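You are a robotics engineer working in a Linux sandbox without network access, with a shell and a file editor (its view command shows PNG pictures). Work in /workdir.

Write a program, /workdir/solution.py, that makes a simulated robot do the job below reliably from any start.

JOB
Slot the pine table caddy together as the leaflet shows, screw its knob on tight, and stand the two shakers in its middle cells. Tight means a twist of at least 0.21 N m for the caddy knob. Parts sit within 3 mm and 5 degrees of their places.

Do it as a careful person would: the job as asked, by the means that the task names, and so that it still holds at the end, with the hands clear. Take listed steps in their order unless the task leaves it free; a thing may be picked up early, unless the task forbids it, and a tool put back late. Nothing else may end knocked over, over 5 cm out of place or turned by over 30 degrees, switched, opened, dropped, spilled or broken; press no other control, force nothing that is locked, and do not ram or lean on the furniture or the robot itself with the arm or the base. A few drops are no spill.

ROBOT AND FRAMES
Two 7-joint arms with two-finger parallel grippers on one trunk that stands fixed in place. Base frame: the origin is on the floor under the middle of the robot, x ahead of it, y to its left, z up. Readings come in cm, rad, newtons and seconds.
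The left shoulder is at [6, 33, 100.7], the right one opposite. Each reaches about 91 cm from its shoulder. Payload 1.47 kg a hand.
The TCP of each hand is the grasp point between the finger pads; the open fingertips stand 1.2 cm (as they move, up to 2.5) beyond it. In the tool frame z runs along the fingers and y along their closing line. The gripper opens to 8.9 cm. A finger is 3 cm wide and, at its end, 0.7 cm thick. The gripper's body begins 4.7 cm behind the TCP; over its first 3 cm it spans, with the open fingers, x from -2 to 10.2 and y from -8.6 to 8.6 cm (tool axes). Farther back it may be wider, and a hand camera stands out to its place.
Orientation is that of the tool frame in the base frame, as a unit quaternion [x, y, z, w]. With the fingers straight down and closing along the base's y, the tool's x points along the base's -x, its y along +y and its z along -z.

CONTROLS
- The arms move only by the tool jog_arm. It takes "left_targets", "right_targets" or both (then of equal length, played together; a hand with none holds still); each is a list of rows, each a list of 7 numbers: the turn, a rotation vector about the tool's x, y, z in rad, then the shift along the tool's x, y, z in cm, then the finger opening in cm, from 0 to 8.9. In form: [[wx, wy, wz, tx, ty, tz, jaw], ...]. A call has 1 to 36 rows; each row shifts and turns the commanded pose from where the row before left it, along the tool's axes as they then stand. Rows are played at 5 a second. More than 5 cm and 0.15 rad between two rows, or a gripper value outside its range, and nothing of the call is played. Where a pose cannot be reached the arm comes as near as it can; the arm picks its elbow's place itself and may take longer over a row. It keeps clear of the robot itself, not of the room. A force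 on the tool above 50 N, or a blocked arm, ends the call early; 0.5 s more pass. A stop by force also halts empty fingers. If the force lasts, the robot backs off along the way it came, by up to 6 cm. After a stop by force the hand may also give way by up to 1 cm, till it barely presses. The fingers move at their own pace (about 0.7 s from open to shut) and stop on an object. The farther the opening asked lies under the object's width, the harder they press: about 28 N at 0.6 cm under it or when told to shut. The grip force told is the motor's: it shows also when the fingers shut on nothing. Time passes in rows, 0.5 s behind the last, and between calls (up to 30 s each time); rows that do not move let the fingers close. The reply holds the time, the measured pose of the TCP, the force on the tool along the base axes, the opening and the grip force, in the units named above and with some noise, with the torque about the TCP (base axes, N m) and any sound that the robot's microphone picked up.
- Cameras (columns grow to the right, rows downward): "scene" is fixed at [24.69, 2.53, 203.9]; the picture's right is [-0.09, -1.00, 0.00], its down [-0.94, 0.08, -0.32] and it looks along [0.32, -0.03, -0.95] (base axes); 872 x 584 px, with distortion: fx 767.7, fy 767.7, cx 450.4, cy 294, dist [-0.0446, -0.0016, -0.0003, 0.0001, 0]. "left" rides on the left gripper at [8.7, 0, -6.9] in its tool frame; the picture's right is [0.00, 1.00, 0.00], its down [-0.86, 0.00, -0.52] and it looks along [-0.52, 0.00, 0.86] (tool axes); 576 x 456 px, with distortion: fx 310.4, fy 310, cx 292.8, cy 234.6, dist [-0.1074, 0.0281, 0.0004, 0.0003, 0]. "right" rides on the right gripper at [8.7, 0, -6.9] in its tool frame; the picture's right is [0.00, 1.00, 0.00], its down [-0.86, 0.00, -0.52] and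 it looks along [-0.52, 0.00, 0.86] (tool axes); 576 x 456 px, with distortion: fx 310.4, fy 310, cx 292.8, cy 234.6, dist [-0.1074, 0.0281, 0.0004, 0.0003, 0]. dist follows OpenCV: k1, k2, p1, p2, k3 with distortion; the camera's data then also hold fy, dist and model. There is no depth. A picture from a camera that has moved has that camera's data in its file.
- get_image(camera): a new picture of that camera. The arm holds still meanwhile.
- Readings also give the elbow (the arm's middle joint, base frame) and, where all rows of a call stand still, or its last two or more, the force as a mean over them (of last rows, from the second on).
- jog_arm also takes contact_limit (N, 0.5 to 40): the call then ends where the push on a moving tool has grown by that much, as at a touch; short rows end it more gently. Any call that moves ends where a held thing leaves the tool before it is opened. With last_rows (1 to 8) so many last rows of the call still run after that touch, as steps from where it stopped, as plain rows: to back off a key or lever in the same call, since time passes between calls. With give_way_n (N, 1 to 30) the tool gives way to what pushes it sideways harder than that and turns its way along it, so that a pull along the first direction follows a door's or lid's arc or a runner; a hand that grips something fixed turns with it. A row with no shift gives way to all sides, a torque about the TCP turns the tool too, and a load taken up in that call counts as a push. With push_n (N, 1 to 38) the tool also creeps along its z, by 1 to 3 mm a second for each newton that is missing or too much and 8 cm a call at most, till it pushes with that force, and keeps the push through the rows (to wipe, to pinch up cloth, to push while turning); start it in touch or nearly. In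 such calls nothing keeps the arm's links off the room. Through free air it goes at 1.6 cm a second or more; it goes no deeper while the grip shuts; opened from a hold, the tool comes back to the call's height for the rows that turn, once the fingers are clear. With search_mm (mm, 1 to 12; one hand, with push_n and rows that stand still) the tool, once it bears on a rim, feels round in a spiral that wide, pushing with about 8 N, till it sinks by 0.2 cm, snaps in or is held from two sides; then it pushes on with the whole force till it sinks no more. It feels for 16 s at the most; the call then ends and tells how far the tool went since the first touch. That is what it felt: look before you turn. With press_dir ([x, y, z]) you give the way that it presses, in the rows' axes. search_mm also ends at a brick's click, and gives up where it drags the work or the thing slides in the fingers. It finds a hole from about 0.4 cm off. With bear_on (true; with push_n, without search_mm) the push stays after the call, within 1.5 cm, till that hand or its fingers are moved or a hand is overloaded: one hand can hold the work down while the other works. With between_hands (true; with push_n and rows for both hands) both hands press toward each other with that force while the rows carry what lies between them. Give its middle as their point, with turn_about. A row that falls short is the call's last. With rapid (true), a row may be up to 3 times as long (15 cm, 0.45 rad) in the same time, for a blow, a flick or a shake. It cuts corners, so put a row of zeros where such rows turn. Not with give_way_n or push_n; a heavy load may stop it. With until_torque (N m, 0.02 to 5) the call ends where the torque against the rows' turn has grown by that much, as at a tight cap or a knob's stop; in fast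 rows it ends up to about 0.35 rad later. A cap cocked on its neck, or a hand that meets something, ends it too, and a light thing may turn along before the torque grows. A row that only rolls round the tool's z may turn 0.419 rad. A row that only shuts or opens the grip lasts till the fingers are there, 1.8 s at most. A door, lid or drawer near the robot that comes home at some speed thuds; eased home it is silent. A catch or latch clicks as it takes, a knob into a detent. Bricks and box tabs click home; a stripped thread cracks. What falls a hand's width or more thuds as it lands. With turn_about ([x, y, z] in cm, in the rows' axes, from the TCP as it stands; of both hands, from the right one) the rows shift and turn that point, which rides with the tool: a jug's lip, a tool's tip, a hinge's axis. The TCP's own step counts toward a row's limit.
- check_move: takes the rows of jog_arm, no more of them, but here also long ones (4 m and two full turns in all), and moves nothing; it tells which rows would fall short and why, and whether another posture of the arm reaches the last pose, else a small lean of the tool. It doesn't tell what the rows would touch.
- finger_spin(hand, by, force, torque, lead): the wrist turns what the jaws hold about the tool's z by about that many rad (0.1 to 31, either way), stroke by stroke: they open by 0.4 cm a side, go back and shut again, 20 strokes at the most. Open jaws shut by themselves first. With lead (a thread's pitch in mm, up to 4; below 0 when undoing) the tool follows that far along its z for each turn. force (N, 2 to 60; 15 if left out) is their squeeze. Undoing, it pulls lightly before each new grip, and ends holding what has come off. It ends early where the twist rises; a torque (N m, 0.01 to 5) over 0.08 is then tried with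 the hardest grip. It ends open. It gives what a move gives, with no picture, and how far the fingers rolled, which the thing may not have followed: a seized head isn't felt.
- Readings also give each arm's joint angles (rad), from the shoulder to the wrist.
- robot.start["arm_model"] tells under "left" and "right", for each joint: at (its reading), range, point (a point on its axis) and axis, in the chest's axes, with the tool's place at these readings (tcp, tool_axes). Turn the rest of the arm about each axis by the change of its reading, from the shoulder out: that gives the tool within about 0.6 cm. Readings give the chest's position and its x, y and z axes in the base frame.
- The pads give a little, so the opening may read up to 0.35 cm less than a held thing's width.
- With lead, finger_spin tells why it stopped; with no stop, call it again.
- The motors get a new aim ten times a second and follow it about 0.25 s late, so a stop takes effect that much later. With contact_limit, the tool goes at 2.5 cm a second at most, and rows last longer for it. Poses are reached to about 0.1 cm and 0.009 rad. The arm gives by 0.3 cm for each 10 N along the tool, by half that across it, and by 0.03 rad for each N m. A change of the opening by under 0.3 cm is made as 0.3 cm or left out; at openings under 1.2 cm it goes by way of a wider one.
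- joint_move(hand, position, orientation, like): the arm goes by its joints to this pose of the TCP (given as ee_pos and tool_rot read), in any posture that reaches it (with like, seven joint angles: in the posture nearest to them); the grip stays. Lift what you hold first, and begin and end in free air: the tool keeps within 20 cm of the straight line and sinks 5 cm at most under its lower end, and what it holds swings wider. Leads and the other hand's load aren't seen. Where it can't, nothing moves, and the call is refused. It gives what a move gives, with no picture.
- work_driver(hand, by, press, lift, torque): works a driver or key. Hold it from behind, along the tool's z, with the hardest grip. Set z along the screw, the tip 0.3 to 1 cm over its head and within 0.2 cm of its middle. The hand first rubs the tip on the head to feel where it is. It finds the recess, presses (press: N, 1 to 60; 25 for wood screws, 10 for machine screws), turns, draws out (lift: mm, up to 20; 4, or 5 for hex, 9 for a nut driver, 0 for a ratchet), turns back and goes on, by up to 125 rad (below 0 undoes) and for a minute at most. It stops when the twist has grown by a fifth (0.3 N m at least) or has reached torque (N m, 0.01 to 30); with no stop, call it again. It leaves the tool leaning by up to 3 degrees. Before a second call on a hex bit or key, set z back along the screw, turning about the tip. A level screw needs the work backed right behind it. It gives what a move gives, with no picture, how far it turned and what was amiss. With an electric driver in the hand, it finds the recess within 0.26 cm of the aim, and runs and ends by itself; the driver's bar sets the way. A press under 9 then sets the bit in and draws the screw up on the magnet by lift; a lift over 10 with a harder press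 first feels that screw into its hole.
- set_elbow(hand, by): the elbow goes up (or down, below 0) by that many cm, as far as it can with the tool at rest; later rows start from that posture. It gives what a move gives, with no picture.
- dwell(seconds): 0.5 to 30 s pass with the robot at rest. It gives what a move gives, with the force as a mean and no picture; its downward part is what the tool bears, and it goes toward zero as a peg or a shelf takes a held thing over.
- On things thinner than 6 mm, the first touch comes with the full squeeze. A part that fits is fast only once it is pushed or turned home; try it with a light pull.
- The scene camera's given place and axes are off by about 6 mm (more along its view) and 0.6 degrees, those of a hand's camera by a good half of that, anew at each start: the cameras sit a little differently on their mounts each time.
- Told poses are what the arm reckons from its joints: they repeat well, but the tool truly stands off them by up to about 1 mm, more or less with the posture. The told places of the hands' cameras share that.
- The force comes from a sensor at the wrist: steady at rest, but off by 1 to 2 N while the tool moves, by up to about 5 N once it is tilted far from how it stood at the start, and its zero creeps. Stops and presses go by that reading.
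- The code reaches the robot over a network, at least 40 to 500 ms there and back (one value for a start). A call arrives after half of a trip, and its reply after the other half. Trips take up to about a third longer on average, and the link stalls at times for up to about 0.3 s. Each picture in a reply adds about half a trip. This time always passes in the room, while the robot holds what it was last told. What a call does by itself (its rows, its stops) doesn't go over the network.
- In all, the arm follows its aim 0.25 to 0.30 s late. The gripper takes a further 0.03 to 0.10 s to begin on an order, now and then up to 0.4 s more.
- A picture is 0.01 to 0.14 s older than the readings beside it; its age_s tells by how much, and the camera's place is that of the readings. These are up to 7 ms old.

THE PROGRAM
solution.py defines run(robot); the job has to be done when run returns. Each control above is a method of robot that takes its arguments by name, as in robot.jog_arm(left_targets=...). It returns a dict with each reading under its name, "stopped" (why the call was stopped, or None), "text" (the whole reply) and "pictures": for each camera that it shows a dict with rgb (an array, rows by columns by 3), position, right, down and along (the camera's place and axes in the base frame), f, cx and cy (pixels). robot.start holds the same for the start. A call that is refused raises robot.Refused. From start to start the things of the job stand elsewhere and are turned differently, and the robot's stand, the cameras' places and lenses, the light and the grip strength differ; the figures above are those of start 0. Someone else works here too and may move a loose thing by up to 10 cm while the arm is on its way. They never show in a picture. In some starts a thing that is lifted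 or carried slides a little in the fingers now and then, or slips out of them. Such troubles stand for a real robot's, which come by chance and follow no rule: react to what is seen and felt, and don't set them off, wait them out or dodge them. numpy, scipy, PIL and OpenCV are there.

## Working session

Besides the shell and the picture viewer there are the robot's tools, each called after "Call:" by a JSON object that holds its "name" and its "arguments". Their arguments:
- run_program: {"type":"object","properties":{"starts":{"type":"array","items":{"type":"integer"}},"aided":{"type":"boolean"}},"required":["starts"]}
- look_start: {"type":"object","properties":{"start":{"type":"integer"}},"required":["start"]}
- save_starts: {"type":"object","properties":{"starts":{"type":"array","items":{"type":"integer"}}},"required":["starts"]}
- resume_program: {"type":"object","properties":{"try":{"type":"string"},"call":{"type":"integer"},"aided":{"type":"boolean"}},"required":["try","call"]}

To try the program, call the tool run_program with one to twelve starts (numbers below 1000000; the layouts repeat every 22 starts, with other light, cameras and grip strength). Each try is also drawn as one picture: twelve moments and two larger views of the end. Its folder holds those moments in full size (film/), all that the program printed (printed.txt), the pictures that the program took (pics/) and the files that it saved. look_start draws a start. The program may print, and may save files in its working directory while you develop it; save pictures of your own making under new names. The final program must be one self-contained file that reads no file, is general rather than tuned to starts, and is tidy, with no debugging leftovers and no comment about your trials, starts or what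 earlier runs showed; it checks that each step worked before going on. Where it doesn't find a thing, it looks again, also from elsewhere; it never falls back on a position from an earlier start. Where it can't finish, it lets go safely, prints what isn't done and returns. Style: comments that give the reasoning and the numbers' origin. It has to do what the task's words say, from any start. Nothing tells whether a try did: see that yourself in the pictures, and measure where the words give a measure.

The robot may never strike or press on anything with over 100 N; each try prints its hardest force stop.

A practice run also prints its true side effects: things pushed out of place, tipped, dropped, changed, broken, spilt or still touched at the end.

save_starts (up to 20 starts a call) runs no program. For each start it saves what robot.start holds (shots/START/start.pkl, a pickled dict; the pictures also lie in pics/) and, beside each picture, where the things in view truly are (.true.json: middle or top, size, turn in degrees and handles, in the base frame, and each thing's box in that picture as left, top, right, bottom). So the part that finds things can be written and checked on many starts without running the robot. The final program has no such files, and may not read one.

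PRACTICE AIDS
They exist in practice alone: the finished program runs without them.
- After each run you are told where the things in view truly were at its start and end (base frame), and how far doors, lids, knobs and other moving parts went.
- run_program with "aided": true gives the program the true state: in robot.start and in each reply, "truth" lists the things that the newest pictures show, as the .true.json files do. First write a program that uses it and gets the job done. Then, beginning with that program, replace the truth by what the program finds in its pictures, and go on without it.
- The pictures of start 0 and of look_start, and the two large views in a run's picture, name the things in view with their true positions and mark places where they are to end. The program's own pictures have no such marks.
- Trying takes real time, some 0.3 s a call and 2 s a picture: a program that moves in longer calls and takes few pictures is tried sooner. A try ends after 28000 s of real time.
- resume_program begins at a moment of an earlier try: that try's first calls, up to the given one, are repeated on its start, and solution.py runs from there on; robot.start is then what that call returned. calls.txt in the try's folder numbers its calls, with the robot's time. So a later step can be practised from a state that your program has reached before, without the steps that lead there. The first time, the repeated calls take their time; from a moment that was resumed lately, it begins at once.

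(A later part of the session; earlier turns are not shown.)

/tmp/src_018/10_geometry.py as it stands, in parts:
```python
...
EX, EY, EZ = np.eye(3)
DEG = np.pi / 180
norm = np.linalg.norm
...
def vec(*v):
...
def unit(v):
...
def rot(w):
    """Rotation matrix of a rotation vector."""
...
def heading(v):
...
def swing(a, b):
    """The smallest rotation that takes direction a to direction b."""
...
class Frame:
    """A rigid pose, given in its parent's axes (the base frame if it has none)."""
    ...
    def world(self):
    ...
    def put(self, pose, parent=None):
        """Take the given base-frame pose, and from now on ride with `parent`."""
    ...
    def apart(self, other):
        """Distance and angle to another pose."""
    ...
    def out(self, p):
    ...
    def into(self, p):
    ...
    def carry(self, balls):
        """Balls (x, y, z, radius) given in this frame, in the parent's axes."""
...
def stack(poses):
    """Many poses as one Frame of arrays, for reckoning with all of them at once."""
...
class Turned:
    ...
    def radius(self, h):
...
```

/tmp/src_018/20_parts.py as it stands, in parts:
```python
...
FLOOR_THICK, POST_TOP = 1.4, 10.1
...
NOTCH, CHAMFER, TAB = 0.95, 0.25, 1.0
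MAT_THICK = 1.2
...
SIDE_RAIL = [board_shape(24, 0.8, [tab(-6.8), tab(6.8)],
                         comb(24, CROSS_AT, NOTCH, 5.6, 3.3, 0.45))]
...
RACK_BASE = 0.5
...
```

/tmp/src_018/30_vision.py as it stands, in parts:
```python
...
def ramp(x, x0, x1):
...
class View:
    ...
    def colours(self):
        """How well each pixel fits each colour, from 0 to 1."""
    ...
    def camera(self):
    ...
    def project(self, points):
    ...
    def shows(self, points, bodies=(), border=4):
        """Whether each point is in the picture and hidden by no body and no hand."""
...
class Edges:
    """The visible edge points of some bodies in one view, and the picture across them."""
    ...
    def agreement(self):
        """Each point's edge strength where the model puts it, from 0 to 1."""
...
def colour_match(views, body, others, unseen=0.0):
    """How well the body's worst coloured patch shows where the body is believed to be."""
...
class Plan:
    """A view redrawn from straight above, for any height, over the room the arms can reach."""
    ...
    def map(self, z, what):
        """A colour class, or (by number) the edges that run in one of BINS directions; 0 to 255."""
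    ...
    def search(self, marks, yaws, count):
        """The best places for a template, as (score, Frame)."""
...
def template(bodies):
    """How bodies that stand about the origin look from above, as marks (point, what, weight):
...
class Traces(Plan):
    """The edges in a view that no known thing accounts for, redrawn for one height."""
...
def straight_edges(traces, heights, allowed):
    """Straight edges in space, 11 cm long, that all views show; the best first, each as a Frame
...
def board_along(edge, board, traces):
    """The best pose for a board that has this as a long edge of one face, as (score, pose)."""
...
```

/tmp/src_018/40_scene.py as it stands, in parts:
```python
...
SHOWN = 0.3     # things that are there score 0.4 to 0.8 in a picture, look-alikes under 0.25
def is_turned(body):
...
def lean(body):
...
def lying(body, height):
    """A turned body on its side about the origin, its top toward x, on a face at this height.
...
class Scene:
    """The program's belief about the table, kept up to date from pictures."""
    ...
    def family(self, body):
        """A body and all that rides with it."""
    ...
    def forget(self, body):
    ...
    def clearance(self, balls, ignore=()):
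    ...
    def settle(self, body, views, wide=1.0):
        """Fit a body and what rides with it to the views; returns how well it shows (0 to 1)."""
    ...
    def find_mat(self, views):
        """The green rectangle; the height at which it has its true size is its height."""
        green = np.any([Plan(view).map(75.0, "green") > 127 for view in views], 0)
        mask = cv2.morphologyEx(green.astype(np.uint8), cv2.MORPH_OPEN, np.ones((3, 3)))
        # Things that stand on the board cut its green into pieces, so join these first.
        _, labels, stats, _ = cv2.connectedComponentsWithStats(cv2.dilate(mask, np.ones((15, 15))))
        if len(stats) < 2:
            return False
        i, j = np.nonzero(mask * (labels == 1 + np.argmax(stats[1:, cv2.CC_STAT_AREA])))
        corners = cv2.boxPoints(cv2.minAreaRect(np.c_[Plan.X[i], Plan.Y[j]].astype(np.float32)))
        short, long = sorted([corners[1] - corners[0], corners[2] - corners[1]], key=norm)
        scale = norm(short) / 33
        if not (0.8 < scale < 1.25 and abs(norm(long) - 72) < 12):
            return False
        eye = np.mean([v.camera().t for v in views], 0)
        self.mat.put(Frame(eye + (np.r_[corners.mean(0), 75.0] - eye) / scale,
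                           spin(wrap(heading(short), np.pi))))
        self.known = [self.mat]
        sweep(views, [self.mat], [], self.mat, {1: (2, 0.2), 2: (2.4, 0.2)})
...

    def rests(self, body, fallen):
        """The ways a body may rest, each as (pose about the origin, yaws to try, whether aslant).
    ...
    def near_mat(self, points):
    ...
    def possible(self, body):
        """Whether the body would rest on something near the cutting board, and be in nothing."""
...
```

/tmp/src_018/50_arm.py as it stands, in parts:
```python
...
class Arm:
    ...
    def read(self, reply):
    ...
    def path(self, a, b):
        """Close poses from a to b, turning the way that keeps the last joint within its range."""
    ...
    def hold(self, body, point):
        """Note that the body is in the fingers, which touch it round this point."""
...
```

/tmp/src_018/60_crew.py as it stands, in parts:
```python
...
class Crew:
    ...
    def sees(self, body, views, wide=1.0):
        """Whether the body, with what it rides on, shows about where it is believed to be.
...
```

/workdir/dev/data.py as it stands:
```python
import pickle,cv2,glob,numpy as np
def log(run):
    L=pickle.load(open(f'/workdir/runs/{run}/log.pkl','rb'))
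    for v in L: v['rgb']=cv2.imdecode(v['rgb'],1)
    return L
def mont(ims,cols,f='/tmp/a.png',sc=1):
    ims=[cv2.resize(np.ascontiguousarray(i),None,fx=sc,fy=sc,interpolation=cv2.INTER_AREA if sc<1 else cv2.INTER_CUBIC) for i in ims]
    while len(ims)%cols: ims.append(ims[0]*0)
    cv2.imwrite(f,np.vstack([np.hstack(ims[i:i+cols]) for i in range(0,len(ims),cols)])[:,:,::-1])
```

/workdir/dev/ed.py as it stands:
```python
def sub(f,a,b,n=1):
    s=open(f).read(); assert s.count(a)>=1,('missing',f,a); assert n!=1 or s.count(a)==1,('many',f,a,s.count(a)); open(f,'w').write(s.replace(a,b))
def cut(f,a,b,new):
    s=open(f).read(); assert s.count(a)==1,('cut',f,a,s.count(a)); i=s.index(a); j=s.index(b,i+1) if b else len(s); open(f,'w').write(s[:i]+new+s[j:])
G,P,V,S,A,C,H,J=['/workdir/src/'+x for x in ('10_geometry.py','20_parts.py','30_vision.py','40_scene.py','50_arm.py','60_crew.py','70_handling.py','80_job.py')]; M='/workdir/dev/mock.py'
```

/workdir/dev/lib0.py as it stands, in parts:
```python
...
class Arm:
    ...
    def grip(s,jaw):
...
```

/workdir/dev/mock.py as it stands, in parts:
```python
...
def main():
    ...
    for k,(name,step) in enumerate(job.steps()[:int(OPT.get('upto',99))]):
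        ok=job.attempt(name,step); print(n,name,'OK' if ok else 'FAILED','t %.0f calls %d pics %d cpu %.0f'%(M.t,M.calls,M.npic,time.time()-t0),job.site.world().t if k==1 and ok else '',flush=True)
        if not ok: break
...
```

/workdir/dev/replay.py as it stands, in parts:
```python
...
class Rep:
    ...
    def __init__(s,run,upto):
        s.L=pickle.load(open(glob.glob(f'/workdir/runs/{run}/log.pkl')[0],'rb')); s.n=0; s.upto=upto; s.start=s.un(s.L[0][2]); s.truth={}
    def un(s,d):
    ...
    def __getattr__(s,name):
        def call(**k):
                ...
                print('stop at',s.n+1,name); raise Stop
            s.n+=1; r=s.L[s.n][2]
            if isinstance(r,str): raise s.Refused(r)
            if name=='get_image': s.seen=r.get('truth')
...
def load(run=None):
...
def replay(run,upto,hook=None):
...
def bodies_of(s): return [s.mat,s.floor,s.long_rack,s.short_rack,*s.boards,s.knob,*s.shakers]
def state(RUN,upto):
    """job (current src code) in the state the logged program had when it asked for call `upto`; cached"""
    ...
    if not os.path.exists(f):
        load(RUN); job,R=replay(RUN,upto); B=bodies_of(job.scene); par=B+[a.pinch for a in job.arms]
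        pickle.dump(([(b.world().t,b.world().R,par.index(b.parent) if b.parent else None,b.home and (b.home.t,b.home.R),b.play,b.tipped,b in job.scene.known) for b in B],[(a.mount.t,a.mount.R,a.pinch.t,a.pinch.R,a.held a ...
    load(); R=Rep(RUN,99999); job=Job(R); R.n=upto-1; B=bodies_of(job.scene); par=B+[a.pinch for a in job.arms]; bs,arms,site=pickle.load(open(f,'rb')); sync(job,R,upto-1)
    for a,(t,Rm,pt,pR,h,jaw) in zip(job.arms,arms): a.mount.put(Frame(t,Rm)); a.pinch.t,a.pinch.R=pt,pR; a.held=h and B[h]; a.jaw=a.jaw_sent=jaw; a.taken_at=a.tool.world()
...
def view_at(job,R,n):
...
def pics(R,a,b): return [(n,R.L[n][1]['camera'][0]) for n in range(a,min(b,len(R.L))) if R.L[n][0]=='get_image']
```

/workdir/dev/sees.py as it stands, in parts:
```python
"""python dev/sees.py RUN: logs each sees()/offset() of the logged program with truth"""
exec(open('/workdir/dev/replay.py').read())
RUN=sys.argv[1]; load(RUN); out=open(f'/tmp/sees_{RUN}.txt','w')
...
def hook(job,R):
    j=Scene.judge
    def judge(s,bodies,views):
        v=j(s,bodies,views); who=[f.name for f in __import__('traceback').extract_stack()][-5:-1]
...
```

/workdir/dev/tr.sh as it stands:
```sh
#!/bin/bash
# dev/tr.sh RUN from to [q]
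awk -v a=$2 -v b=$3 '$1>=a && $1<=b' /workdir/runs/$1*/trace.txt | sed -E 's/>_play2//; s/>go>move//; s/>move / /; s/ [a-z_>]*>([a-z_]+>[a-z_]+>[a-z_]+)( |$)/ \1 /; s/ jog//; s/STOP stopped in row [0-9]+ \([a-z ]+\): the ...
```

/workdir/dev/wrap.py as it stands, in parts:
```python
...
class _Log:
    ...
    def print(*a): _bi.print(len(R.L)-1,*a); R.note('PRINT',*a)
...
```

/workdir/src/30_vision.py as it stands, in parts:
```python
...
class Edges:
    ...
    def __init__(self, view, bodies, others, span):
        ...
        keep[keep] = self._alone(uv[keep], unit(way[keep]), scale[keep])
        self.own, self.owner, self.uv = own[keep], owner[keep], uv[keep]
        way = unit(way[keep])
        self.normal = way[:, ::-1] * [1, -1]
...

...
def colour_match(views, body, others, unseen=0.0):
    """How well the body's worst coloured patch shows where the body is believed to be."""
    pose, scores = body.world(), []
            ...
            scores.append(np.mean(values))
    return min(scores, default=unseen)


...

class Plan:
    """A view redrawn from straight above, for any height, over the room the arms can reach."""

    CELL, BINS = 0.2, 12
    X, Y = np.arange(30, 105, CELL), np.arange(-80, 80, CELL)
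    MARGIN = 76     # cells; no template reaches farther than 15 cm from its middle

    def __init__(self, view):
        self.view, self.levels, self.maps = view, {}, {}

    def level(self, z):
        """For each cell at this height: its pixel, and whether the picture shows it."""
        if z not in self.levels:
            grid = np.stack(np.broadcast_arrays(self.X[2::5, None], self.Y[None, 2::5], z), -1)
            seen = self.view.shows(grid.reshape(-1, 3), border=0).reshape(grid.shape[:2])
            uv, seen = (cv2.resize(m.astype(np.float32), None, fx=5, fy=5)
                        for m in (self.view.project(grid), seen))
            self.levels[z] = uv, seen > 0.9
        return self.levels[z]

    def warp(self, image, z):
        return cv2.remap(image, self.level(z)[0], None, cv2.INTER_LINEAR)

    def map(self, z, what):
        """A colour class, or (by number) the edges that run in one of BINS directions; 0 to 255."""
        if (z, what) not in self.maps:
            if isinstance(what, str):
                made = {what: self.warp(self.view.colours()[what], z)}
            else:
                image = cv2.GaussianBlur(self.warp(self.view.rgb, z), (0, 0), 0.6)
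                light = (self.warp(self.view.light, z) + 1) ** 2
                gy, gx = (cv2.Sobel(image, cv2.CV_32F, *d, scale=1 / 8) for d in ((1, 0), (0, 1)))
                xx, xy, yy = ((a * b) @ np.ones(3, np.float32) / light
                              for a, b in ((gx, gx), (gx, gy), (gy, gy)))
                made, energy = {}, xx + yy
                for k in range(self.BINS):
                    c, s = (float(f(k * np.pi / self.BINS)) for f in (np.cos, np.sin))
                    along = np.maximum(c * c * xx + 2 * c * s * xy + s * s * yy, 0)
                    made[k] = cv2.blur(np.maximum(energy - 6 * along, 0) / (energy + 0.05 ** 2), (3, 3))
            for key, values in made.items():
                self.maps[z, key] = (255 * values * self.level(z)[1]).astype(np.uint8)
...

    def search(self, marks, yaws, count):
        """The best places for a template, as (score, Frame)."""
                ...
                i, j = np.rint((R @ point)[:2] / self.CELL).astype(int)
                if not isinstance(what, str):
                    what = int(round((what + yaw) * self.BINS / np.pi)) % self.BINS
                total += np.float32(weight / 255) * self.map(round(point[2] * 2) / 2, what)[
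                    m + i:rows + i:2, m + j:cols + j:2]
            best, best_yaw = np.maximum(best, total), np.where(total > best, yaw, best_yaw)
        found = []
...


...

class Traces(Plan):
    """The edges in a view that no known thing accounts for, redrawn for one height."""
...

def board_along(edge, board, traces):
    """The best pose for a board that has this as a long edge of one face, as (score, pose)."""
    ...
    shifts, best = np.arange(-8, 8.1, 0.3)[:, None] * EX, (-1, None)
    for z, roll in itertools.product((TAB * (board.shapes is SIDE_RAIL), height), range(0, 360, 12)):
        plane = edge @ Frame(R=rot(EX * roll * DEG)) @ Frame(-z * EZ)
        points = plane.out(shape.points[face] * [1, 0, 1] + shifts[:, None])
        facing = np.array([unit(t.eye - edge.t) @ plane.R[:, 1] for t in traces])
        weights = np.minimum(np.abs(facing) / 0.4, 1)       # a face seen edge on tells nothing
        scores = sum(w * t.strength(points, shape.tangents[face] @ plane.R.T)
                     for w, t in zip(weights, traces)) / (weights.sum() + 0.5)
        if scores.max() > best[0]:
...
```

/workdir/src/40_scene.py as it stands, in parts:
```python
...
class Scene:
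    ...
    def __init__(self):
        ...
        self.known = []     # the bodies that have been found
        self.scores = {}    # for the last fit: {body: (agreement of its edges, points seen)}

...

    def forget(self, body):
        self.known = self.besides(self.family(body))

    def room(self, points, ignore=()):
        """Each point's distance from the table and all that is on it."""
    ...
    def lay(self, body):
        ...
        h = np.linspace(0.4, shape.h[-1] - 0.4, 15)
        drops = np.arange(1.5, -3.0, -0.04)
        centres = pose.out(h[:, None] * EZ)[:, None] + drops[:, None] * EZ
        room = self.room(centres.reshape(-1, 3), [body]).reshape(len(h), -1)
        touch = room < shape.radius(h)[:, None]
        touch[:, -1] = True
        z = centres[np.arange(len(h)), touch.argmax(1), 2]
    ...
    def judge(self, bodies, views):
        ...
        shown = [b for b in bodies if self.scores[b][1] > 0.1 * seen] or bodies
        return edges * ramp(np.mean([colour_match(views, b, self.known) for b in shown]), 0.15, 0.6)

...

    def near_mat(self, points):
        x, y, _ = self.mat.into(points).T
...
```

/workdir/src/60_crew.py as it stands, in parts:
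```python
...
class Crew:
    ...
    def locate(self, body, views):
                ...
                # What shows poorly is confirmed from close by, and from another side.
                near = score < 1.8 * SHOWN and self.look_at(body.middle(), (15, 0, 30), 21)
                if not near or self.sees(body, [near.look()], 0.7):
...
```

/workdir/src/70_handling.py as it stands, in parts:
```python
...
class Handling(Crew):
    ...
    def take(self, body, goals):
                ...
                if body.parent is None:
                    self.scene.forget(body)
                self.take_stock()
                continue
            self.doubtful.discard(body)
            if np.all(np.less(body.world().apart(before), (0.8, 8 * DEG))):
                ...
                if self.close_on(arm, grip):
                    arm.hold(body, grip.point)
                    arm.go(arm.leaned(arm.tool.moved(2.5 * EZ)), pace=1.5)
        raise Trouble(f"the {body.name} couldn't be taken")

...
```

```bash
cd /workdir; pkill xargs; pkill -f dev/sees.py; python - <<'E'
exec(open('dev/ed.py').read())
f='dev/replay.py'
sub(f,"""        load(RUN); job,R=replay(RUN,upto); B=bodies_of(job.scene); par=B+[a.pinch for a in job.arms]
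        pickle.dump(""","""        load(RUN); job,R=replay(RUN,upto); dump(job,f)
    return restore(RUN,upto,f)
def dump(job,f):
        B=bodies_of(job.scene); par=B+[a.pinch for a in job.arms]
        pickle.dump(""")
sub(f,"    load(); R=Rep(RUN,99999)","def restore(RUN,upto,f):\n    load(); R=Rep(RUN,99999)")
sub(f,"            s.n+=1; r=s.L[s.n][2]\n","            if s.n+1 in s.dumps: s.dumps[s.n+1]()\n            s.n+=1; r=s.L[s.n][2]\n")
sub(f,"s.truth={}","s.truth={}; s.dumps={}")
f='dev/sees.py'
sub(f,"    j=Scene.judge\n","""    for l in open(f'/workdir/runs/{RUN}/printed.txt'):
        if 'slipped' in l: n=int(l.split()[0])+1; R.dumps[n]=lambda n=n: dump(job,f'/tmp/st_{RUN}_{n}.pkl')
    j=Scene.judge
""")
E
(for r in "018_start57 546" "018_start45 350" "018_start48 300" "018_start47 381" "018_start51 390" "018_start62 360" "018_start50 256" "018_start44 70" "018_start52 145" "017_start25 231" "017_start36 73" "017_start39 48"; do echo $r; done | xargs -P 2 -L 1 python dev/sees.py > /tmp/sees.log 2>&1 &) ; echo ok
```

```text
ok
```

```bash
cd /workdir; python - <<'E'
exec(open('dev/ed.py').read())
sub(V,"        self.own, self.owner, self.uv = own[keep], owner[keep], uv[keep]\n",
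      "        self.own, self.owner, self.uv, self.tangents = own[keep], owner[keep], uv[keep], tangents[keep]\n")
cut(V,"class Plan:","    def search(self, marks","""class Plan:
    \"\"\"A view redrawn from straight above, for any height, over the room the arms can reach.
    Edges that known things account for are dimmed, so that what is new stands out.\"\"\"

    CELL, BINS = 0.2, 12
    X, Y = np.arange(30, 105, CELL), np.arange(-80, 80, CELL)
    MARGIN = 76     # cells; no template reaches farther than 15 cm from its middle

    def __init__(self, view, known=(), dimmed=0.3):
        self.view, self.eye, self.dimmed = view, view.camera().t, dimmed
        self.levels, self.maps = {}, {}
        edges = [body.edges(self.eye) for body in known] + [np.zeros((2, 0, 3))]
        points, tangents = map(np.vstack, zip(*edges))
        seen = view.shows(points, known)
        self.old = points[seen], tangents[seen]

    def level(self, z):
        \"\"\"For each cell at this height: its pixel, and whether the picture shows it.\"\"\"
        if z not in self.levels:
            grid = np.stack(np.broadcast_arrays(self.X[2::5, None], self.Y[None, 2::5], z), -1)
            seen = self.view.shows(grid.reshape(-1, 3), border=0).reshape(grid.shape[:2])
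            uv, seen = (cv2.resize(m.astype(np.float32), None, fx=5, fy=5)
                        for m in (self.view.project(grid), seen))
            self.levels[z] = uv, seen > 0.9
        return self.levels[z]

    def warp(self, image, z):
        return cv2.remap(image, self.level(z)[0], None, cv2.INTER_LINEAR)

    def slide(self, points, heights):
        \"\"\"The points moved along their lines of sight to other heights.\"\"\"
        ray = points - self.eye
        return self.eye + ray * (heights - self.eye[2]) / ray[..., 2:]

    def cells(self, z, points, tangents):
        \"\"\"Where edge points show at a height: the number of their direction, and their cell.\"\"\"
        flat = self.slide(points, z)
        way = heading(self.slide(points + 0.01 * tangents, z) - flat)
        i, j = (np.clip(np.rint((flat[..., k] - axis[0]) / self.CELL).astype(int), 0, len(axis) - 1)
                for k, axis in enumerate((self.X, self.Y)))
        return np.rint(way * self.BINS / np.pi).astype(int) % self.BINS, i, j

    def explained(self, z):
        \"\"\"For each direction, the cells in which a known thing has such an edge.\"\"\"
        (points, tangents), cells = self.old, np.zeros((self.BINS, len(self.X), len(self.Y)), np.uint8)
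        for step in (-0.15, 0.15):
            k, i, j = self.cells(z, points + step * tangents, tangents)
            cells[(k + [[-1], [0], [1]]) % self.BINS, i, j] = 1
        return np.array([cv2.dilate(layer, np.ones((5, 5))) for layer in cells]) > 0

    def colour(self, z, name):
        \"\"\"A colour class, from 0 to 255.\"\"\"
        if (z, name) not in self.maps:
            values = self.warp(self.view.colours()[name], z)
            self.maps[z, name] = (255 * values * self.level(z)[1]).astype(np.uint8)
        return self.maps[z, name]

    def edges(self, z):
        \"\"\"For each direction, the edges that run that way, from 0 to 255.\"\"\"
        if z not in self.maps:
            image = cv2.GaussianBlur(self.warp(self.view.rgb, z), (0, 0), 0.6)
            light = (self.warp(self.view.light, z) + 1) ** 2
            gy, gx = (cv2.Sobel(image, cv2.CV_32F, *d, scale=1 / 8) for d in ((1, 0), (0, 1)))
            xx, xy, yy = ((a * b) @ np.ones(3, np.float32) / light
                          for a, b in ((gx, gx), (gx, gy), (gy, gy)))
            scale, layers = 255 * self.level(z)[1] / (xx + yy + 0.05 ** 2), []
            for k, old in enumerate(self.explained(z)):
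                c, s = (float(f(k * np.pi / self.BINS)) for f in (np.cos, np.sin))
                along = np.maximum(c * c * xx + 2 * c * s * xy + s * s * yy, 0)
                layer = cv2.blur(np.maximum(xx + yy - 6 * along, 0) * scale.astype(np.float32), (3, 3))
                layer[old] *= self.dimmed
                layers.append(layer.astype(np.uint8))
            self.maps[z] = np.array(layers)
        return self.maps[z]

    def strength(self, z, points, tangents):
        \"\"\"How well each set of edge points shows, from 0 to 1.\"\"\"
        return self.edges(z)[self.cells(z, points, tangents)].mean(-1) / 255

""")
sub(V,"""                if not isinstance(what, str):
                    what = int(round((what + yaw) * self.BINS / np.pi)) % self.BINS
                total += np.float32(weight / 255) * self.map(round(point[2] * 2) / 2, what)[
                    m + i:rows + i:2, m + j:cols + j:2]
""","""                z = round(point[2] * 2) / 2
                layer = (self.colour(z, what) if isinstance(what, str) else
                         self.edges(z)[int(round((what + yaw) * self.BINS / np.pi)) % self.BINS])
                total += np.float32(weight / 255) * layer[m + i:rows + i:2, m + j:cols + j:2]
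""")
cut(V,"class Traces(Plan):","def board_along",'''def straight_edges(plans, z, heights, allowed):
    """Straight edges in space, 11 cm long, that all plans show at height z; the best first, each as
    a Frame with x along it. An edge from one plan is slid along its lines of sight to suit the rest."""
    xs, found = np.linspace(-5.5, 5.5, 23), []
    pairs = np.array([p for p in itertools.product(heights, heights) if abs(p[0] - p[1]) < 8])
    for own in plans:
        marks = [(vec(x, 0, z), 0.0, 1 / len(xs)) for x in xs]
        for _, place in own.search(marks, np.arange(0, np.pi, 2 * DEG), 80):
            ends = own.slide(place.out([(xs[0], 0, z), (xs[-1], 0, z)]), pairs[..., None])
            middle, span = ends.mean(1), ends[:, 1] - ends[:, 0]
            points = middle[:, None] + xs[:, None] / 11 * span[:, None]
            scores = allowed(middle) * sum(plan.strength(z, points, span[:, None]) for plan in plans)
            best = np.argmax(scores)
            found.append((scores[best], Frame(middle[best], swing(EX, unit(span[best])))))
    edges = []
    for score, edge in sorted(found, key=lambda hit: -hit[0]):
        ends = edge.out([-4 * EX, 4 * EX])
        if score and all(np.any(np.abs(e.into(ends)) > (12, 0.6, 1.0)) for e in edges):
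            edges.append(edge)
    return edges


''')
sub(V,"def board_along(edge, board, traces):","def board_along(edge, board, plans, z):")
sub(V,"""    for z, roll in itertools.product((TAB * (board.shapes is SIDE_RAIL), height), range(0, 360, 12)):
        plane = edge @ Frame(R=rot(EX * roll * DEG)) @ Frame(-z * EZ)""","""    for rim, roll in itertools.product((TAB * (board.shapes is SIDE_RAIL), height), range(0, 360, 12)):
        plane = edge @ Frame(R=rot(EX * roll * DEG)) @ Frame(-rim * EZ)""")
sub(V,"np.array([unit(t.eye - edge.t) @ plane.R[:, 1] for t in traces])","np.array([unit(plan.eye - edge.t) @ plane.R[:, 1] for plan in plans])")
sub(V,"""w * t.strength(points, shape.tangents[face] @ plane.R.T)
                     for w, t in zip(weights, traces))""","""w * plan.strength(z, points, shape.tangents[face] @ plane.R.T)
                     for w, plan in zip(weights, plans))""")
sub(S,'Plan(view).map(75.0, "green")','Plan(view).colour(75.0, "green")')
E
grep -n "fallen\|\.lose(\|\.find(\|shunned" src/*.py | cut -c1-150
```

```text
src/40_scene.py:176:    def rests(self, body, fallen):
src/40_scene.py:178:        What has fallen may also be on a rack, or in or on top of the caddy."""
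src/40_scene.py:184:        rests = [(Frame(EZ * (top + z)), [0.0], False) for z in (0, -MAT_THICK, FLOOR_THICK)[:2 + fallen]]
src/40_scene.py:185:        rests += [(lying(body, top + z), around, False) for z in (-MAT_THICK / 2, 1.8, 7)[:1 + 2 * fallen]]
src/40_scene.py:186:        for tilt, z in itertools.product((30, 60, 120, 150) * fallen, (4, 7)):
src/40_scene.py:207:    def find(self, body, views, fallen=False):
src/40_scene.py:213:        for pose, tipped in self.lies(body, views) if body in self.boards else self.places(body, views, fallen):
src/40_scene.py:216:            score = self.settle(body, views, 0.6 + 0.6 * fallen * is_turned(body))
src/40_scene.py:226:    def places(self, body, views, fallen):
src/40_scene.py:228:        rests, queue = self.rests(body, fallen), []
src/60_crew.py:29:        self.fallen = set()     # things that have slipped out of the fingers
src/60_crew.py:220:        scene, views, fallen = self.scene, list(views), body in self.fallen
src/60_crew.py:222:        # Telling how a fallen thing leans takes pictures from places that aren't in one line.
src/60_crew.py:224:        rounds = [[(x - 11, y, 33), (x + 2, y, 33)] * fallen, [(-3, 9, 33), (-12, -9, 33)],
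src/60_crew.py:227:            views = views[:2 * fallen or 2 * (k == 0)] + self.overview(spots)
src/60_crew.py:228:            score = views and (scene.find(body, views) or (fallen or k == 3) and is_turned(body)
src/60_crew.py:229:                               and scene.find(body, views, True))
src/60_crew.py:234:                    return self.fallen.discard(body)
src/60_crew.py:240:        self.fallen.add(body)
src/60_crew.py:249:        # What has fallen comes first, as it may hide something that hasn't moved at all.
src/60_crew.py:250:        for body in sorted(loose, key=lambda b: (b not in self.fallen, b in unseen)):
src/60_crew.py:268:                    scene.find(b, views) for b in (scene.floor, scene.long_rack, scene.short_rack)):
src/70_handling.py:33:    has fallen against something, also farther along. Places are (height, width, cost)."""
src/70_handling.py:128:        self.shunned = []       # tool poses at which a grip has failed
src/70_handling.py:168:        failed = [sum(np.all(np.less(g.pose.apart(p), (2.5, 20 * DEG))) for p in self.shunned) for g in choices]
src/70_handling.py:206:                self.shunned.append(grip.pose)
src/70_handling.py:231:        self.shunned.append(grip.pose)
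src/70_handling.py:266:        self.lose(board)
src/70_handling.py:410:            self.lose(body)
src/80_job.py:269:        self.failures, self.shunned = 0, []
src/80_job.py:278:                self.lose(slip.body)
```

```bash
cd /workdir; python - <<'E'
exec(open('dev/ed.py').read())
sub(S,"""        self.scores = {}    # for""","""        self.missed = collections.defaultdict(list)     # where each got lost, then where it wasn't
        self.scores = {}    # for""")
sub(S,"""    def forget(self, body):
""","""    def forget(self, body):
        if body in self.known:
            self.missed[body].append(body.middle())
""")
sub(S,"""        drops = np.arange(1.5, -3.0, -0.04)
        centres = pose.out(h[:, None] * EZ)[:, None] + drops[:, None] * EZ
        room = self.room(centres.reshape(-1, 3), [body]).reshape(len(h), -1)
        touch = room < shape.radius(h)[:, None]
""","""        drops, half = np.arange(1.5, -3.0, -0.04), shape.radius(h)[:, None] / 2
        centres = pose.out(h[:, None] * EZ)[:, None] + drops[:, None] * EZ
        # Only its underside is tested: what it merely lies against doesn't carry it.
        room = self.room((centres - half[..., None] * EZ).reshape(-1, 3), [body])
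        touch = room.reshape(len(h), -1) < half
""")
cut(S,"    def rests(self, body, fallen):","    def near_mat",'''    def rests(self, body):
        """The usual ways for a body to rest, each as (pose about the origin, yaws, whether aslant)."""
        top = self.top()
        if is_turned(body):
            return [(Frame(EZ * top), [0.0], False), (Frame(EZ * (top - MAT_THICK)), [0.0], False),
                    (lying(body, top - MAT_THICK / 2), np.arange(0, 360, 10) * DEG, False)]
        board, period = body in self.boards, 360 if body is self.long_rack else 180
        return [(Frame(EZ * (top + RACK_BASE * board)), np.arange(0, period, 4) * DEG, board)]

    def rests_after_fall(self, body):
        """What has fallen may also be on a rack, in the caddy or on top of it, and aslant."""
        def resting(turn, z, step):
            R = rot(turn * DEG)
            return Frame(EZ * (self.top() + z) - R @ body.pivot, R), np.arange(0, 360, step) * DEG, True

        if body in self.boards:
            return [resting(90 * EX, z + body.high[1], 4) for z in (0, 1.8, 6.7)]
        return ([(Frame(EZ * (self.top() + FLOOR_THICK)), [0.0], False), resting(180 * EY, 4.5, 360)]
                + [(lying(body, self.top() + z), np.arange(0, 360, 10) * DEG, False) for z in (1.3, 7)]
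                + [resting(tilt * EY, z, 10) for tilt in (30, 60, 120, 150) for z in (4, 7)])

''')
cut(S,"    def find(self, body, views, fallen=False):",None,'''    def unlikely(self, body):
        """What is taken off a body's score for being far from where it got lost, or at a place
        where a closer look has already failed to show it."""
        lost, *wrong = [norm((body.middle() - place)[:2]) for place in self.missed[body]] or [0]
        return 0.004 * max(lost - 10, 0) + 0.08 * sum(distance < 3 for distance in wrong)

    def novelty(self, body, plans):
        """The share of the body's edges in the pictures that no known thing accounts for."""
        new = total = 1e-9
        for plan in plans:
            edges, z = Edges(plan.view, self.family(body), self.known, 3), round(self.top())
            old = plan.explained(z)[plan.cells(z, edges.points(), edges.tangents)]
            new, total = new + edges.agreement() @ ~old, total + edges.agreement().sum()
        return new / total

    def find(self, body, views, fallen=False):
        """Search the views for a body; the best few places are fitted. Returns how well it shows."""
        # A board's long edges fit many things, so more is asked of it.
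        needed, best = SHOWN * (1.3 if body in self.boards else 1), (-np.inf, 0.0, body.world(), False)
        self.forget(body)
        body.home, plans = None, [Plan(view, self.known) for view in views]
        for pose, body.tipped in self.candidates(body, views, fallen):
            body.put(pose)
            score = self.settle(body, views, 1.2 if fallen and is_turned(body) else 0.6)
            if score > max(needed, best[0]) and self.possible(body):
                rank = score * (0.4 + 0.6 * self.novelty(body, plans)) - self.unlikely(body)
                best = max(best, (rank, score, body.world(), body.tipped), key=lambda entry: entry[0])
            if best[0] > 0.5:
                break
        rank, score, pose, body.tipped = best
        body.put(pose)
        self.known += self.family(body) if score else []
        return max(rank, 0.01) if score else 0.0

    def candidates(self, body, views, fallen):
        """Likely poses for a body, each with whether it is aslant; the usual ones come first."""
        yield from self.places(body, views, self.rests(body))
        if body in self.boards or fallen and is_turned(body):
            yield from self.places(body, views, self.rests_after_fall(body))
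        if body in self.boards:
            yield from self.leanings(body, views)

    def places(self, body, views, rests):
        """Poses for a body by templates of its rests, seen from above."""
        hits, queue = [[] for _ in rests], []
        for view in views:
            plan = Plan(view, self.known)
            for (rest, yaws, _), found in zip(rests, hits):
                body.put(rest)
                for score, place in plan.search(template(self.family(body)), yaws, 25):
                    body.put(place @ rest)
                    found.append((score - self.unlikely(body), place))
        for (rest, _, body.tipped), found in zip(rests, hits):
            places = []
            for score, place in sorted(found, key=lambda hit: -hit[0]):
                body.put(place @ rest)
                new = all(np.greater(place.apart(p), (1.0, 20 * DEG)).any() for p in places)
                if new and len(places) < 4 and (self.near_mat(body.t) if body.tipped else self.possible(body)):
                    queue.append((0.3 * len(places) - score, body.world(), body.tipped))
                    places.append(place)
        return [entry[1:] for entry in sorted(queue, key=lambda entry: entry[0])[:16]]

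    def leanings(self, board, views):
        """Poses for a board that leans in any way: straight edges that nothing accounts for are
        sought near where it got lost, then its outline along them."""
        z, lost = round(self.top()) + 3, self.missed[board][0]
        plans = [Plan(view, self.known, 0) for view in views]
        edges = straight_edges(plans, z, self.top() + np.arange(-0.6, 13, 0.4),
                               lambda p: self.near_mat(p) & (norm((p - lost)[:, :2], axis=1) < 28))
        hits = []
        for score, pose in (board_along(edge, board, plans, z) for edge in edges[:40]):
            if -2 < self.clearance(pose.carry(board.balls), [self.backdrop]) < 2:
                hits.append((score, pose))
        return [(pose, True) for _, pose in sorted(hits, key=lambda hit: -hit[0])[:10]]
''')
sub(C,"""            score = views and (scene.find(body, views) or (fallen or k == 3) and is_turned(body)
                               and scene.find(body, views, True))
""","""            score = views and scene.find(body, views, fallen or k == 3)
""")
sub(C,"near = score < 1.8 * SHOWN and","near = score < 1.6 * SHOWN and")
sub(C,"""        self.scene.forget(body)
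        self.fallen.add(body)
""","""        self.scene.forget(body)
        self.scene.missed[body] = [body.middle()]
        self.fallen.add(body)
""")
sub(H,"""                    arm.hold(body, grip.point)
""","""                    arm.hold(body, grip.point)
                    self.scene.missed.pop(body, None)
""")
E
cat > dev/finds.py <<'E'
"""python dev/finds.py RUN:call ... : find the dropped thing in the logged pictures after a real drop"""
exec(open('/workdir/dev/replay.py').read())
for a in [a for a in sys.argv[1:] if ':' in a]:
    RUN,n=a.split(':'); n=int(n)
    if not os.path.exists(f'/tmp/st_{RUN}_{n+1}.pkl'): print(a,'no state'); continue
    job,R=state(RUN,n+1); s=job.scene; P=[p for p,_ in pics(R,n,n+30)][:4]; views=[view_at(job,R,p) for p in P]
    b=[x for x in bodies_of(s) if x not in s.known][0]; s.missed[b]=[b.middle()]; m0=b.middle()
    for x in (s.floor,s.long_rack,s.short_rack):
        if x is not b: job.sees(x,views[:2])
    if 'v' in sys.argv:
        nov=s.novelty
        def novelty(b,p): v=nov(b,p); print('   ',b.middle(),'lean %.0f e %.2f nov %.2f unl %.2f'%(lean(b)/DEG,s.scores[b][0],v,s.unlikely(b)),b.tipped); return v
        s.novelty=novelty
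    t0=time.time(); sc=s.find(b,views,True)
    ts=[t for p in P for t in (lambda x:x if isinstance(x,list) else sum([v if isinstance(v,list) else v.get('things',[]) for v in x.values()],[]))(R.L[p][2]['truth']) if (b.name.split()[-1] if is_turned(b) else b.name) in t['name']]
    t=min(ts,key=lambda t:norm(b.middle()-t['centre'])) if ts else None
    print(a,b.name,'lost',m0.round(0),'rank %.2f'%sc,'at',b.middle(),'lean %.0f'%(lean(b)/DEG),'true',t and (t['centre'],t['tilt']),'cpu %.0f'%(time.time()-t0),flush=True)
E
sleep 420; ls /tmp/st_*; cat /tmp/sees.log | tail; for f in /tmp/sees_018_start{57,45,48}.txt; do echo $f; awk '{ for(i=1;i<=NF;i++) if($i=="j" && $(i+1)<0.36) print }' $f | cut -c1-190 | head -24; done
```

```text
/tmp/st_017_start25_107.pkl
/tmp/st_017_start25_229.pkl
/tmp/st_017_start36_71.pkl
/tmp/st_017_start36_72.pkl
/tmp/st_017_start39_46.pkl
/tmp/st_018_start44_67.pkl
/tmp/st_018_start45_97.pkl
/tmp/st_018_start47_193.pkl
/tmp/st_018_start47_248.pkl
/tmp/st_018_start47_379.pkl
/tmp/st_018_start47_381.pkl
/tmp/st_018_start48_161.pkl
/tmp/st_018_start48_249.pkl
/tmp/st_018_start48_294.pkl
/tmp/st_018_start50_254.pkl
/tmp/st_018_start50_88.pkl
/tmp/st_018_start51_162.pkl
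/tmp/st_018_start51_256.pkl
/tmp/st_018_start51_388.pkl
/tmp/st_018_start52_142.pkl
/tmp/st_018_start52_149.pkl
/tmp/st_018_start57_306.pkl
/tmp/st_018_start57_544.pkl
/tmp/st_018_start57_87.pkl
/tmp/st_018_start62_207.pkl
/tmp/st_018_start62_358.pkl
INJECT [5, 9]
slot in cross board 2: the cross board slipped out of the fingers
stop at 145 get_image
slot in side rail 2: the side rail slipped out of the fingers
stop at 73 jog_arm
slot in cross board 1: the cross board slipped out of the fingers
put the knob on the post: the knob slipped out of the fingers
stop at 231 jog_arm
lay the caddy floor ready: the knob slipped out of the fingers
stop at 48 jog_arm
/tmp/sees_018_start57.txt
39 set_down>sees>settle shaker j 0.00 e 0.10 n 171 ['spice 7 0.00', 'grey 37 0.02'] err [-0.6  3.5  0.4] tilt 0/0
92 take_stock>sees>settle caddy floor j 0.00 e 0.31 n 790 ['wood 32 0.50', 'dark 24 0.14'] err [-6.8  0.  -4.4] tilt 0/0
99 locate>sees>settle side rail j 0.17 e 0.21 n 118 ['wood 11 0.53'] err [-16.5   2.6  -3.2] tilt 15/0
106 take_stock>sees>settle caddy floor j 0.00 e 0.31 n 790 ['wood 32 0.50', 'dark 24 0.14'] err [-6.8  0.  -4.4] tilt 0/0
144 take>sees>settle side rail j 0.35 e 0.38 n 114 ['wood 6 1.00'] err [-17.2 -20.   -2.5] tilt 12/0
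169 take>sees>settle side rail j 0.35 e 0.36 n 217 ['wood 6 1.00'] err [-17.5 -20.5  -4.1] tilt 11/0
178 take_stock>sees>settle side rail j 0.32 e 0.33 n 269 ['wood 24 0.75'] err [-16.1 -20.7  -5. ] tilt 17/0
181 take>sees>settle side rail j 0.33 e 0.35 n 166 ['wood 12 1.00'] err [-16.6 -21.   -4.9] tilt 15/0
400 take>sees>settle knob j 0.00 e 0.70 n 136 ['brass 15 0.09', 'red 15 0.86'] err [ 0.1 -0.   0.2] tilt 86/86
/tmp/sees_018_start45.txt
/tmp/sees_018_start48.txt
265 sight_caddy>sees>settle caddy floor j 0.22 e 0.00 n 4 ['wood 0 -1.00', 'dark 0 -1.00'] err [ 0.2  0.1 -4.1] tilt 0/0
268 sight_caddy>sees>settle caddy floor j 0.26 e 0.01 n 3 ['wood 0 -1.00', 'dark 0 -1.00'] err [ 0.2  0.1 -4.2] tilt 0/0
271 sight_caddy>sees>settle caddy floor j 0.27 e 0.00 n 0 ['wood 0 -1.00', 'dark 0 -1.00'] err [ 0.2  0.1 -4.2] tilt 0/0
274 sight_caddy>sees>settle caddy floor j 0.28 e 0.00 n 0 ['wood 0 -1.00', 'dark 0 -1.00'] err [ 0.2  0.1 -4.2] tilt 0/0
294 attempt>tighten_knob>sees knob j 0.07 e 0.57 n 125 ['brass 10 0.21', 'red 16 1.00'] err [-0.1  0.1  0.1] tilt 0/0
```

```bash
cd /workdir; python - <<'E'
exec(open('dev/ed.py').read())
sub(V,'''    """How well the body's worst coloured patch shows where the body is believed to be."""''','''    """How well the body's colours show where it is believed to be. The worst patch counts most,
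    but not alone, since metal takes on the colour of what it mirrors."""''')
sub(V,"    return min(scores, default=unseen)","    return (2 * min(scores) + max(scores)) / 3 if scores else unseen")
sub(S,"""        return edges * ramp(np.mean([colour_match(views, b, self.known) for b in shown]), 0.15, 0.6)""",
"""        colours = np.mean([colour_match(views, b, self.known) for b in shown])
        return edges * max(ramp(colours, 0.15, 0.6), ramp(edges, 0.5, 0.8))""")
E
cat > dev/show.py <<'E'
"""python dev/show.py RUN n n n ... [sc=..] -> /tmp/a.png (next picture at or after each call)"""
exec(open('/workdir/dev/replay.py').read())
import cv2, numpy as np
ims=[]; sc=1
for a in sys.argv[1:]:
    if a.startswith('sc='): sc=float(a[3:]); continue
    if '_' in a: R=Rep(a,9999); continue
    n=int(a)
    while R.L[n][0]!='get_image': n+=1
    c=R.L[n][1]['camera']; im=R.un(R.L[n][2])['pictures'][c]['rgb'].copy(); cv2.putText(im,f'{n}{c[0]}',(5,25),0,1,(255,0,0),2); ims.append(im)
mont(ims,min(3,len(ims)),sc=sc)
E
python dev/show.py 018_start57 39 41 82 90 99 144 sc=0.8; dev/tr.sh 018_start57 26 100 | grep -v pic | cut -c1-120 | awk 'NR<14 || NR>36'
(python dev/finds.py 018_start47:378 018_start52:141 018_start62:206 018_start62:357 018_start44:66 018_start45:96 018_start47:192 018_start47:247 018_start48:160 018_start50:87 > /tmp/f1.txt 2>&1 &); (python dev/finds.py 018_start51:161 018_start51:255 018_start51:387 018_start57:86 018_start57:305 018_start57:543 017_start25:106 017_start25:228 017_start36:70 017_start39:45 > /tmp/f2.txt 2>&1 &)
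```

```text
26 t70 l set_down>take>travel  p 58.2 5.4 89.6 g 8.8 
28 t72 l set_down>take>close_on  p 58.1 5.4 89.6 g 5.8 
29 t76 l set_down>take>close_on c6 p 58.0 5.4 84.7 g 5.8 
30 t78 l take>close_on>set_jaw  p 58.0 5.4 84.7 g 3.4 
31 t79 l put_aside>set_down>take  p 58.0 5.4 87.2 g 3.4 
32 t86 l put_aside>set_down>travel  p 70.8 49.7 94.7 g 3.4 
33 t88 l put_aside>set_down>travel  p 70.6 49.8 85.4 g 3.4 
35 t89 l place_floor>put_aside>set_down  p 70.7 49.8 85.1 g 3.4 
36 t91 l put_aside>set_down>feel c4 p 70.6 49.8 83.5 g 3.4 STOPF
37 t94 l put_aside>set_down>release  p 70.6 49.7 88.6 g 5.8 
38 t95 l set_down>release>set_jaw  p 70.6 49.8 88.6 g 8.8 
40 t98 l take_stock>overview>travel  p 55.8 28.6 107.2 g 8.8 
42 t102 r take_stock>overview>travel  p 55.0 -12.3 107.2 g 8.8 
74 t169 l _attempt>place_floor>set_down  p 60.8 8.0 83.7 g 0.5 
75 t171 l place_floor>set_down>feel c4 p 60.8 8.1 82.0 g 0.5 STOPF
76 t174 l place_floor>set_down>release  p 60.8 8.0 89.5 g 2.9 
77 t176 l set_down>release>set_jaw  p 60.8 8.0 89.5 g 8.8 
78 t176 == lay the caddy floor ready True
79 t179 l fit_in>take>travel  p 69.0 35.4 85.2 g 8.8 
81 t182 l fit_in>take>close_on  p 68.9 35.4 85.2 g 3.1 
82 t185 l fit_in>take>close_on c6 p 68.9 35.4 80.0 g 3.1 
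83 t186 l take>close_on>set_jaw  p 68.9 35.4 80.1 g 0.7 
84 t188 l place_board>fit_in>take  p 68.9 35.4 82.6 g 0.7 
85 t193 l place_board>fit_in>travel  p 67.9 7.9 87.7 g 0.0 STOP stopped in row 23 (left hand): the held thing left
86 t195 dwe r place_board>fit_in>travel  p 49.9 -49.0 100.7 g 8.8 
86 t195 PRINT slot in side rail 1: the side rail slipped out of the fingers
87 t197 l _attempt>let_go_of_all  p 67.9 7.9 93.2 g 1.4 
88 t199 l _attempt>let_go_of_all>set_jaw  p 67.9 7.9 93.2 g 8.8 
89 t202 l take_stock>overview>travel  p 55.9 28.6 107.3 g 8.8 
91 t206 r take_stock>overview>travel  p 54.9 -12.4 107.3 g 8.8 
93 t210 r locate>overview>travel  p 53.0 8.1 97.2 g 8.8 
95 t212 r locate>overview>travel  p 66.0 7.8 97.3 g 8.8 
97 t226 r make_way>withdraw>travel  p 49.8 -48.9 100.4 g 8.8 
98 t229 l locate>look_at>travel  p 48.1 16.9 89.6 g 8.8 
100 t232 l locate>overview>travel  p 61.6 18.5 97.3 g 8.8 
```

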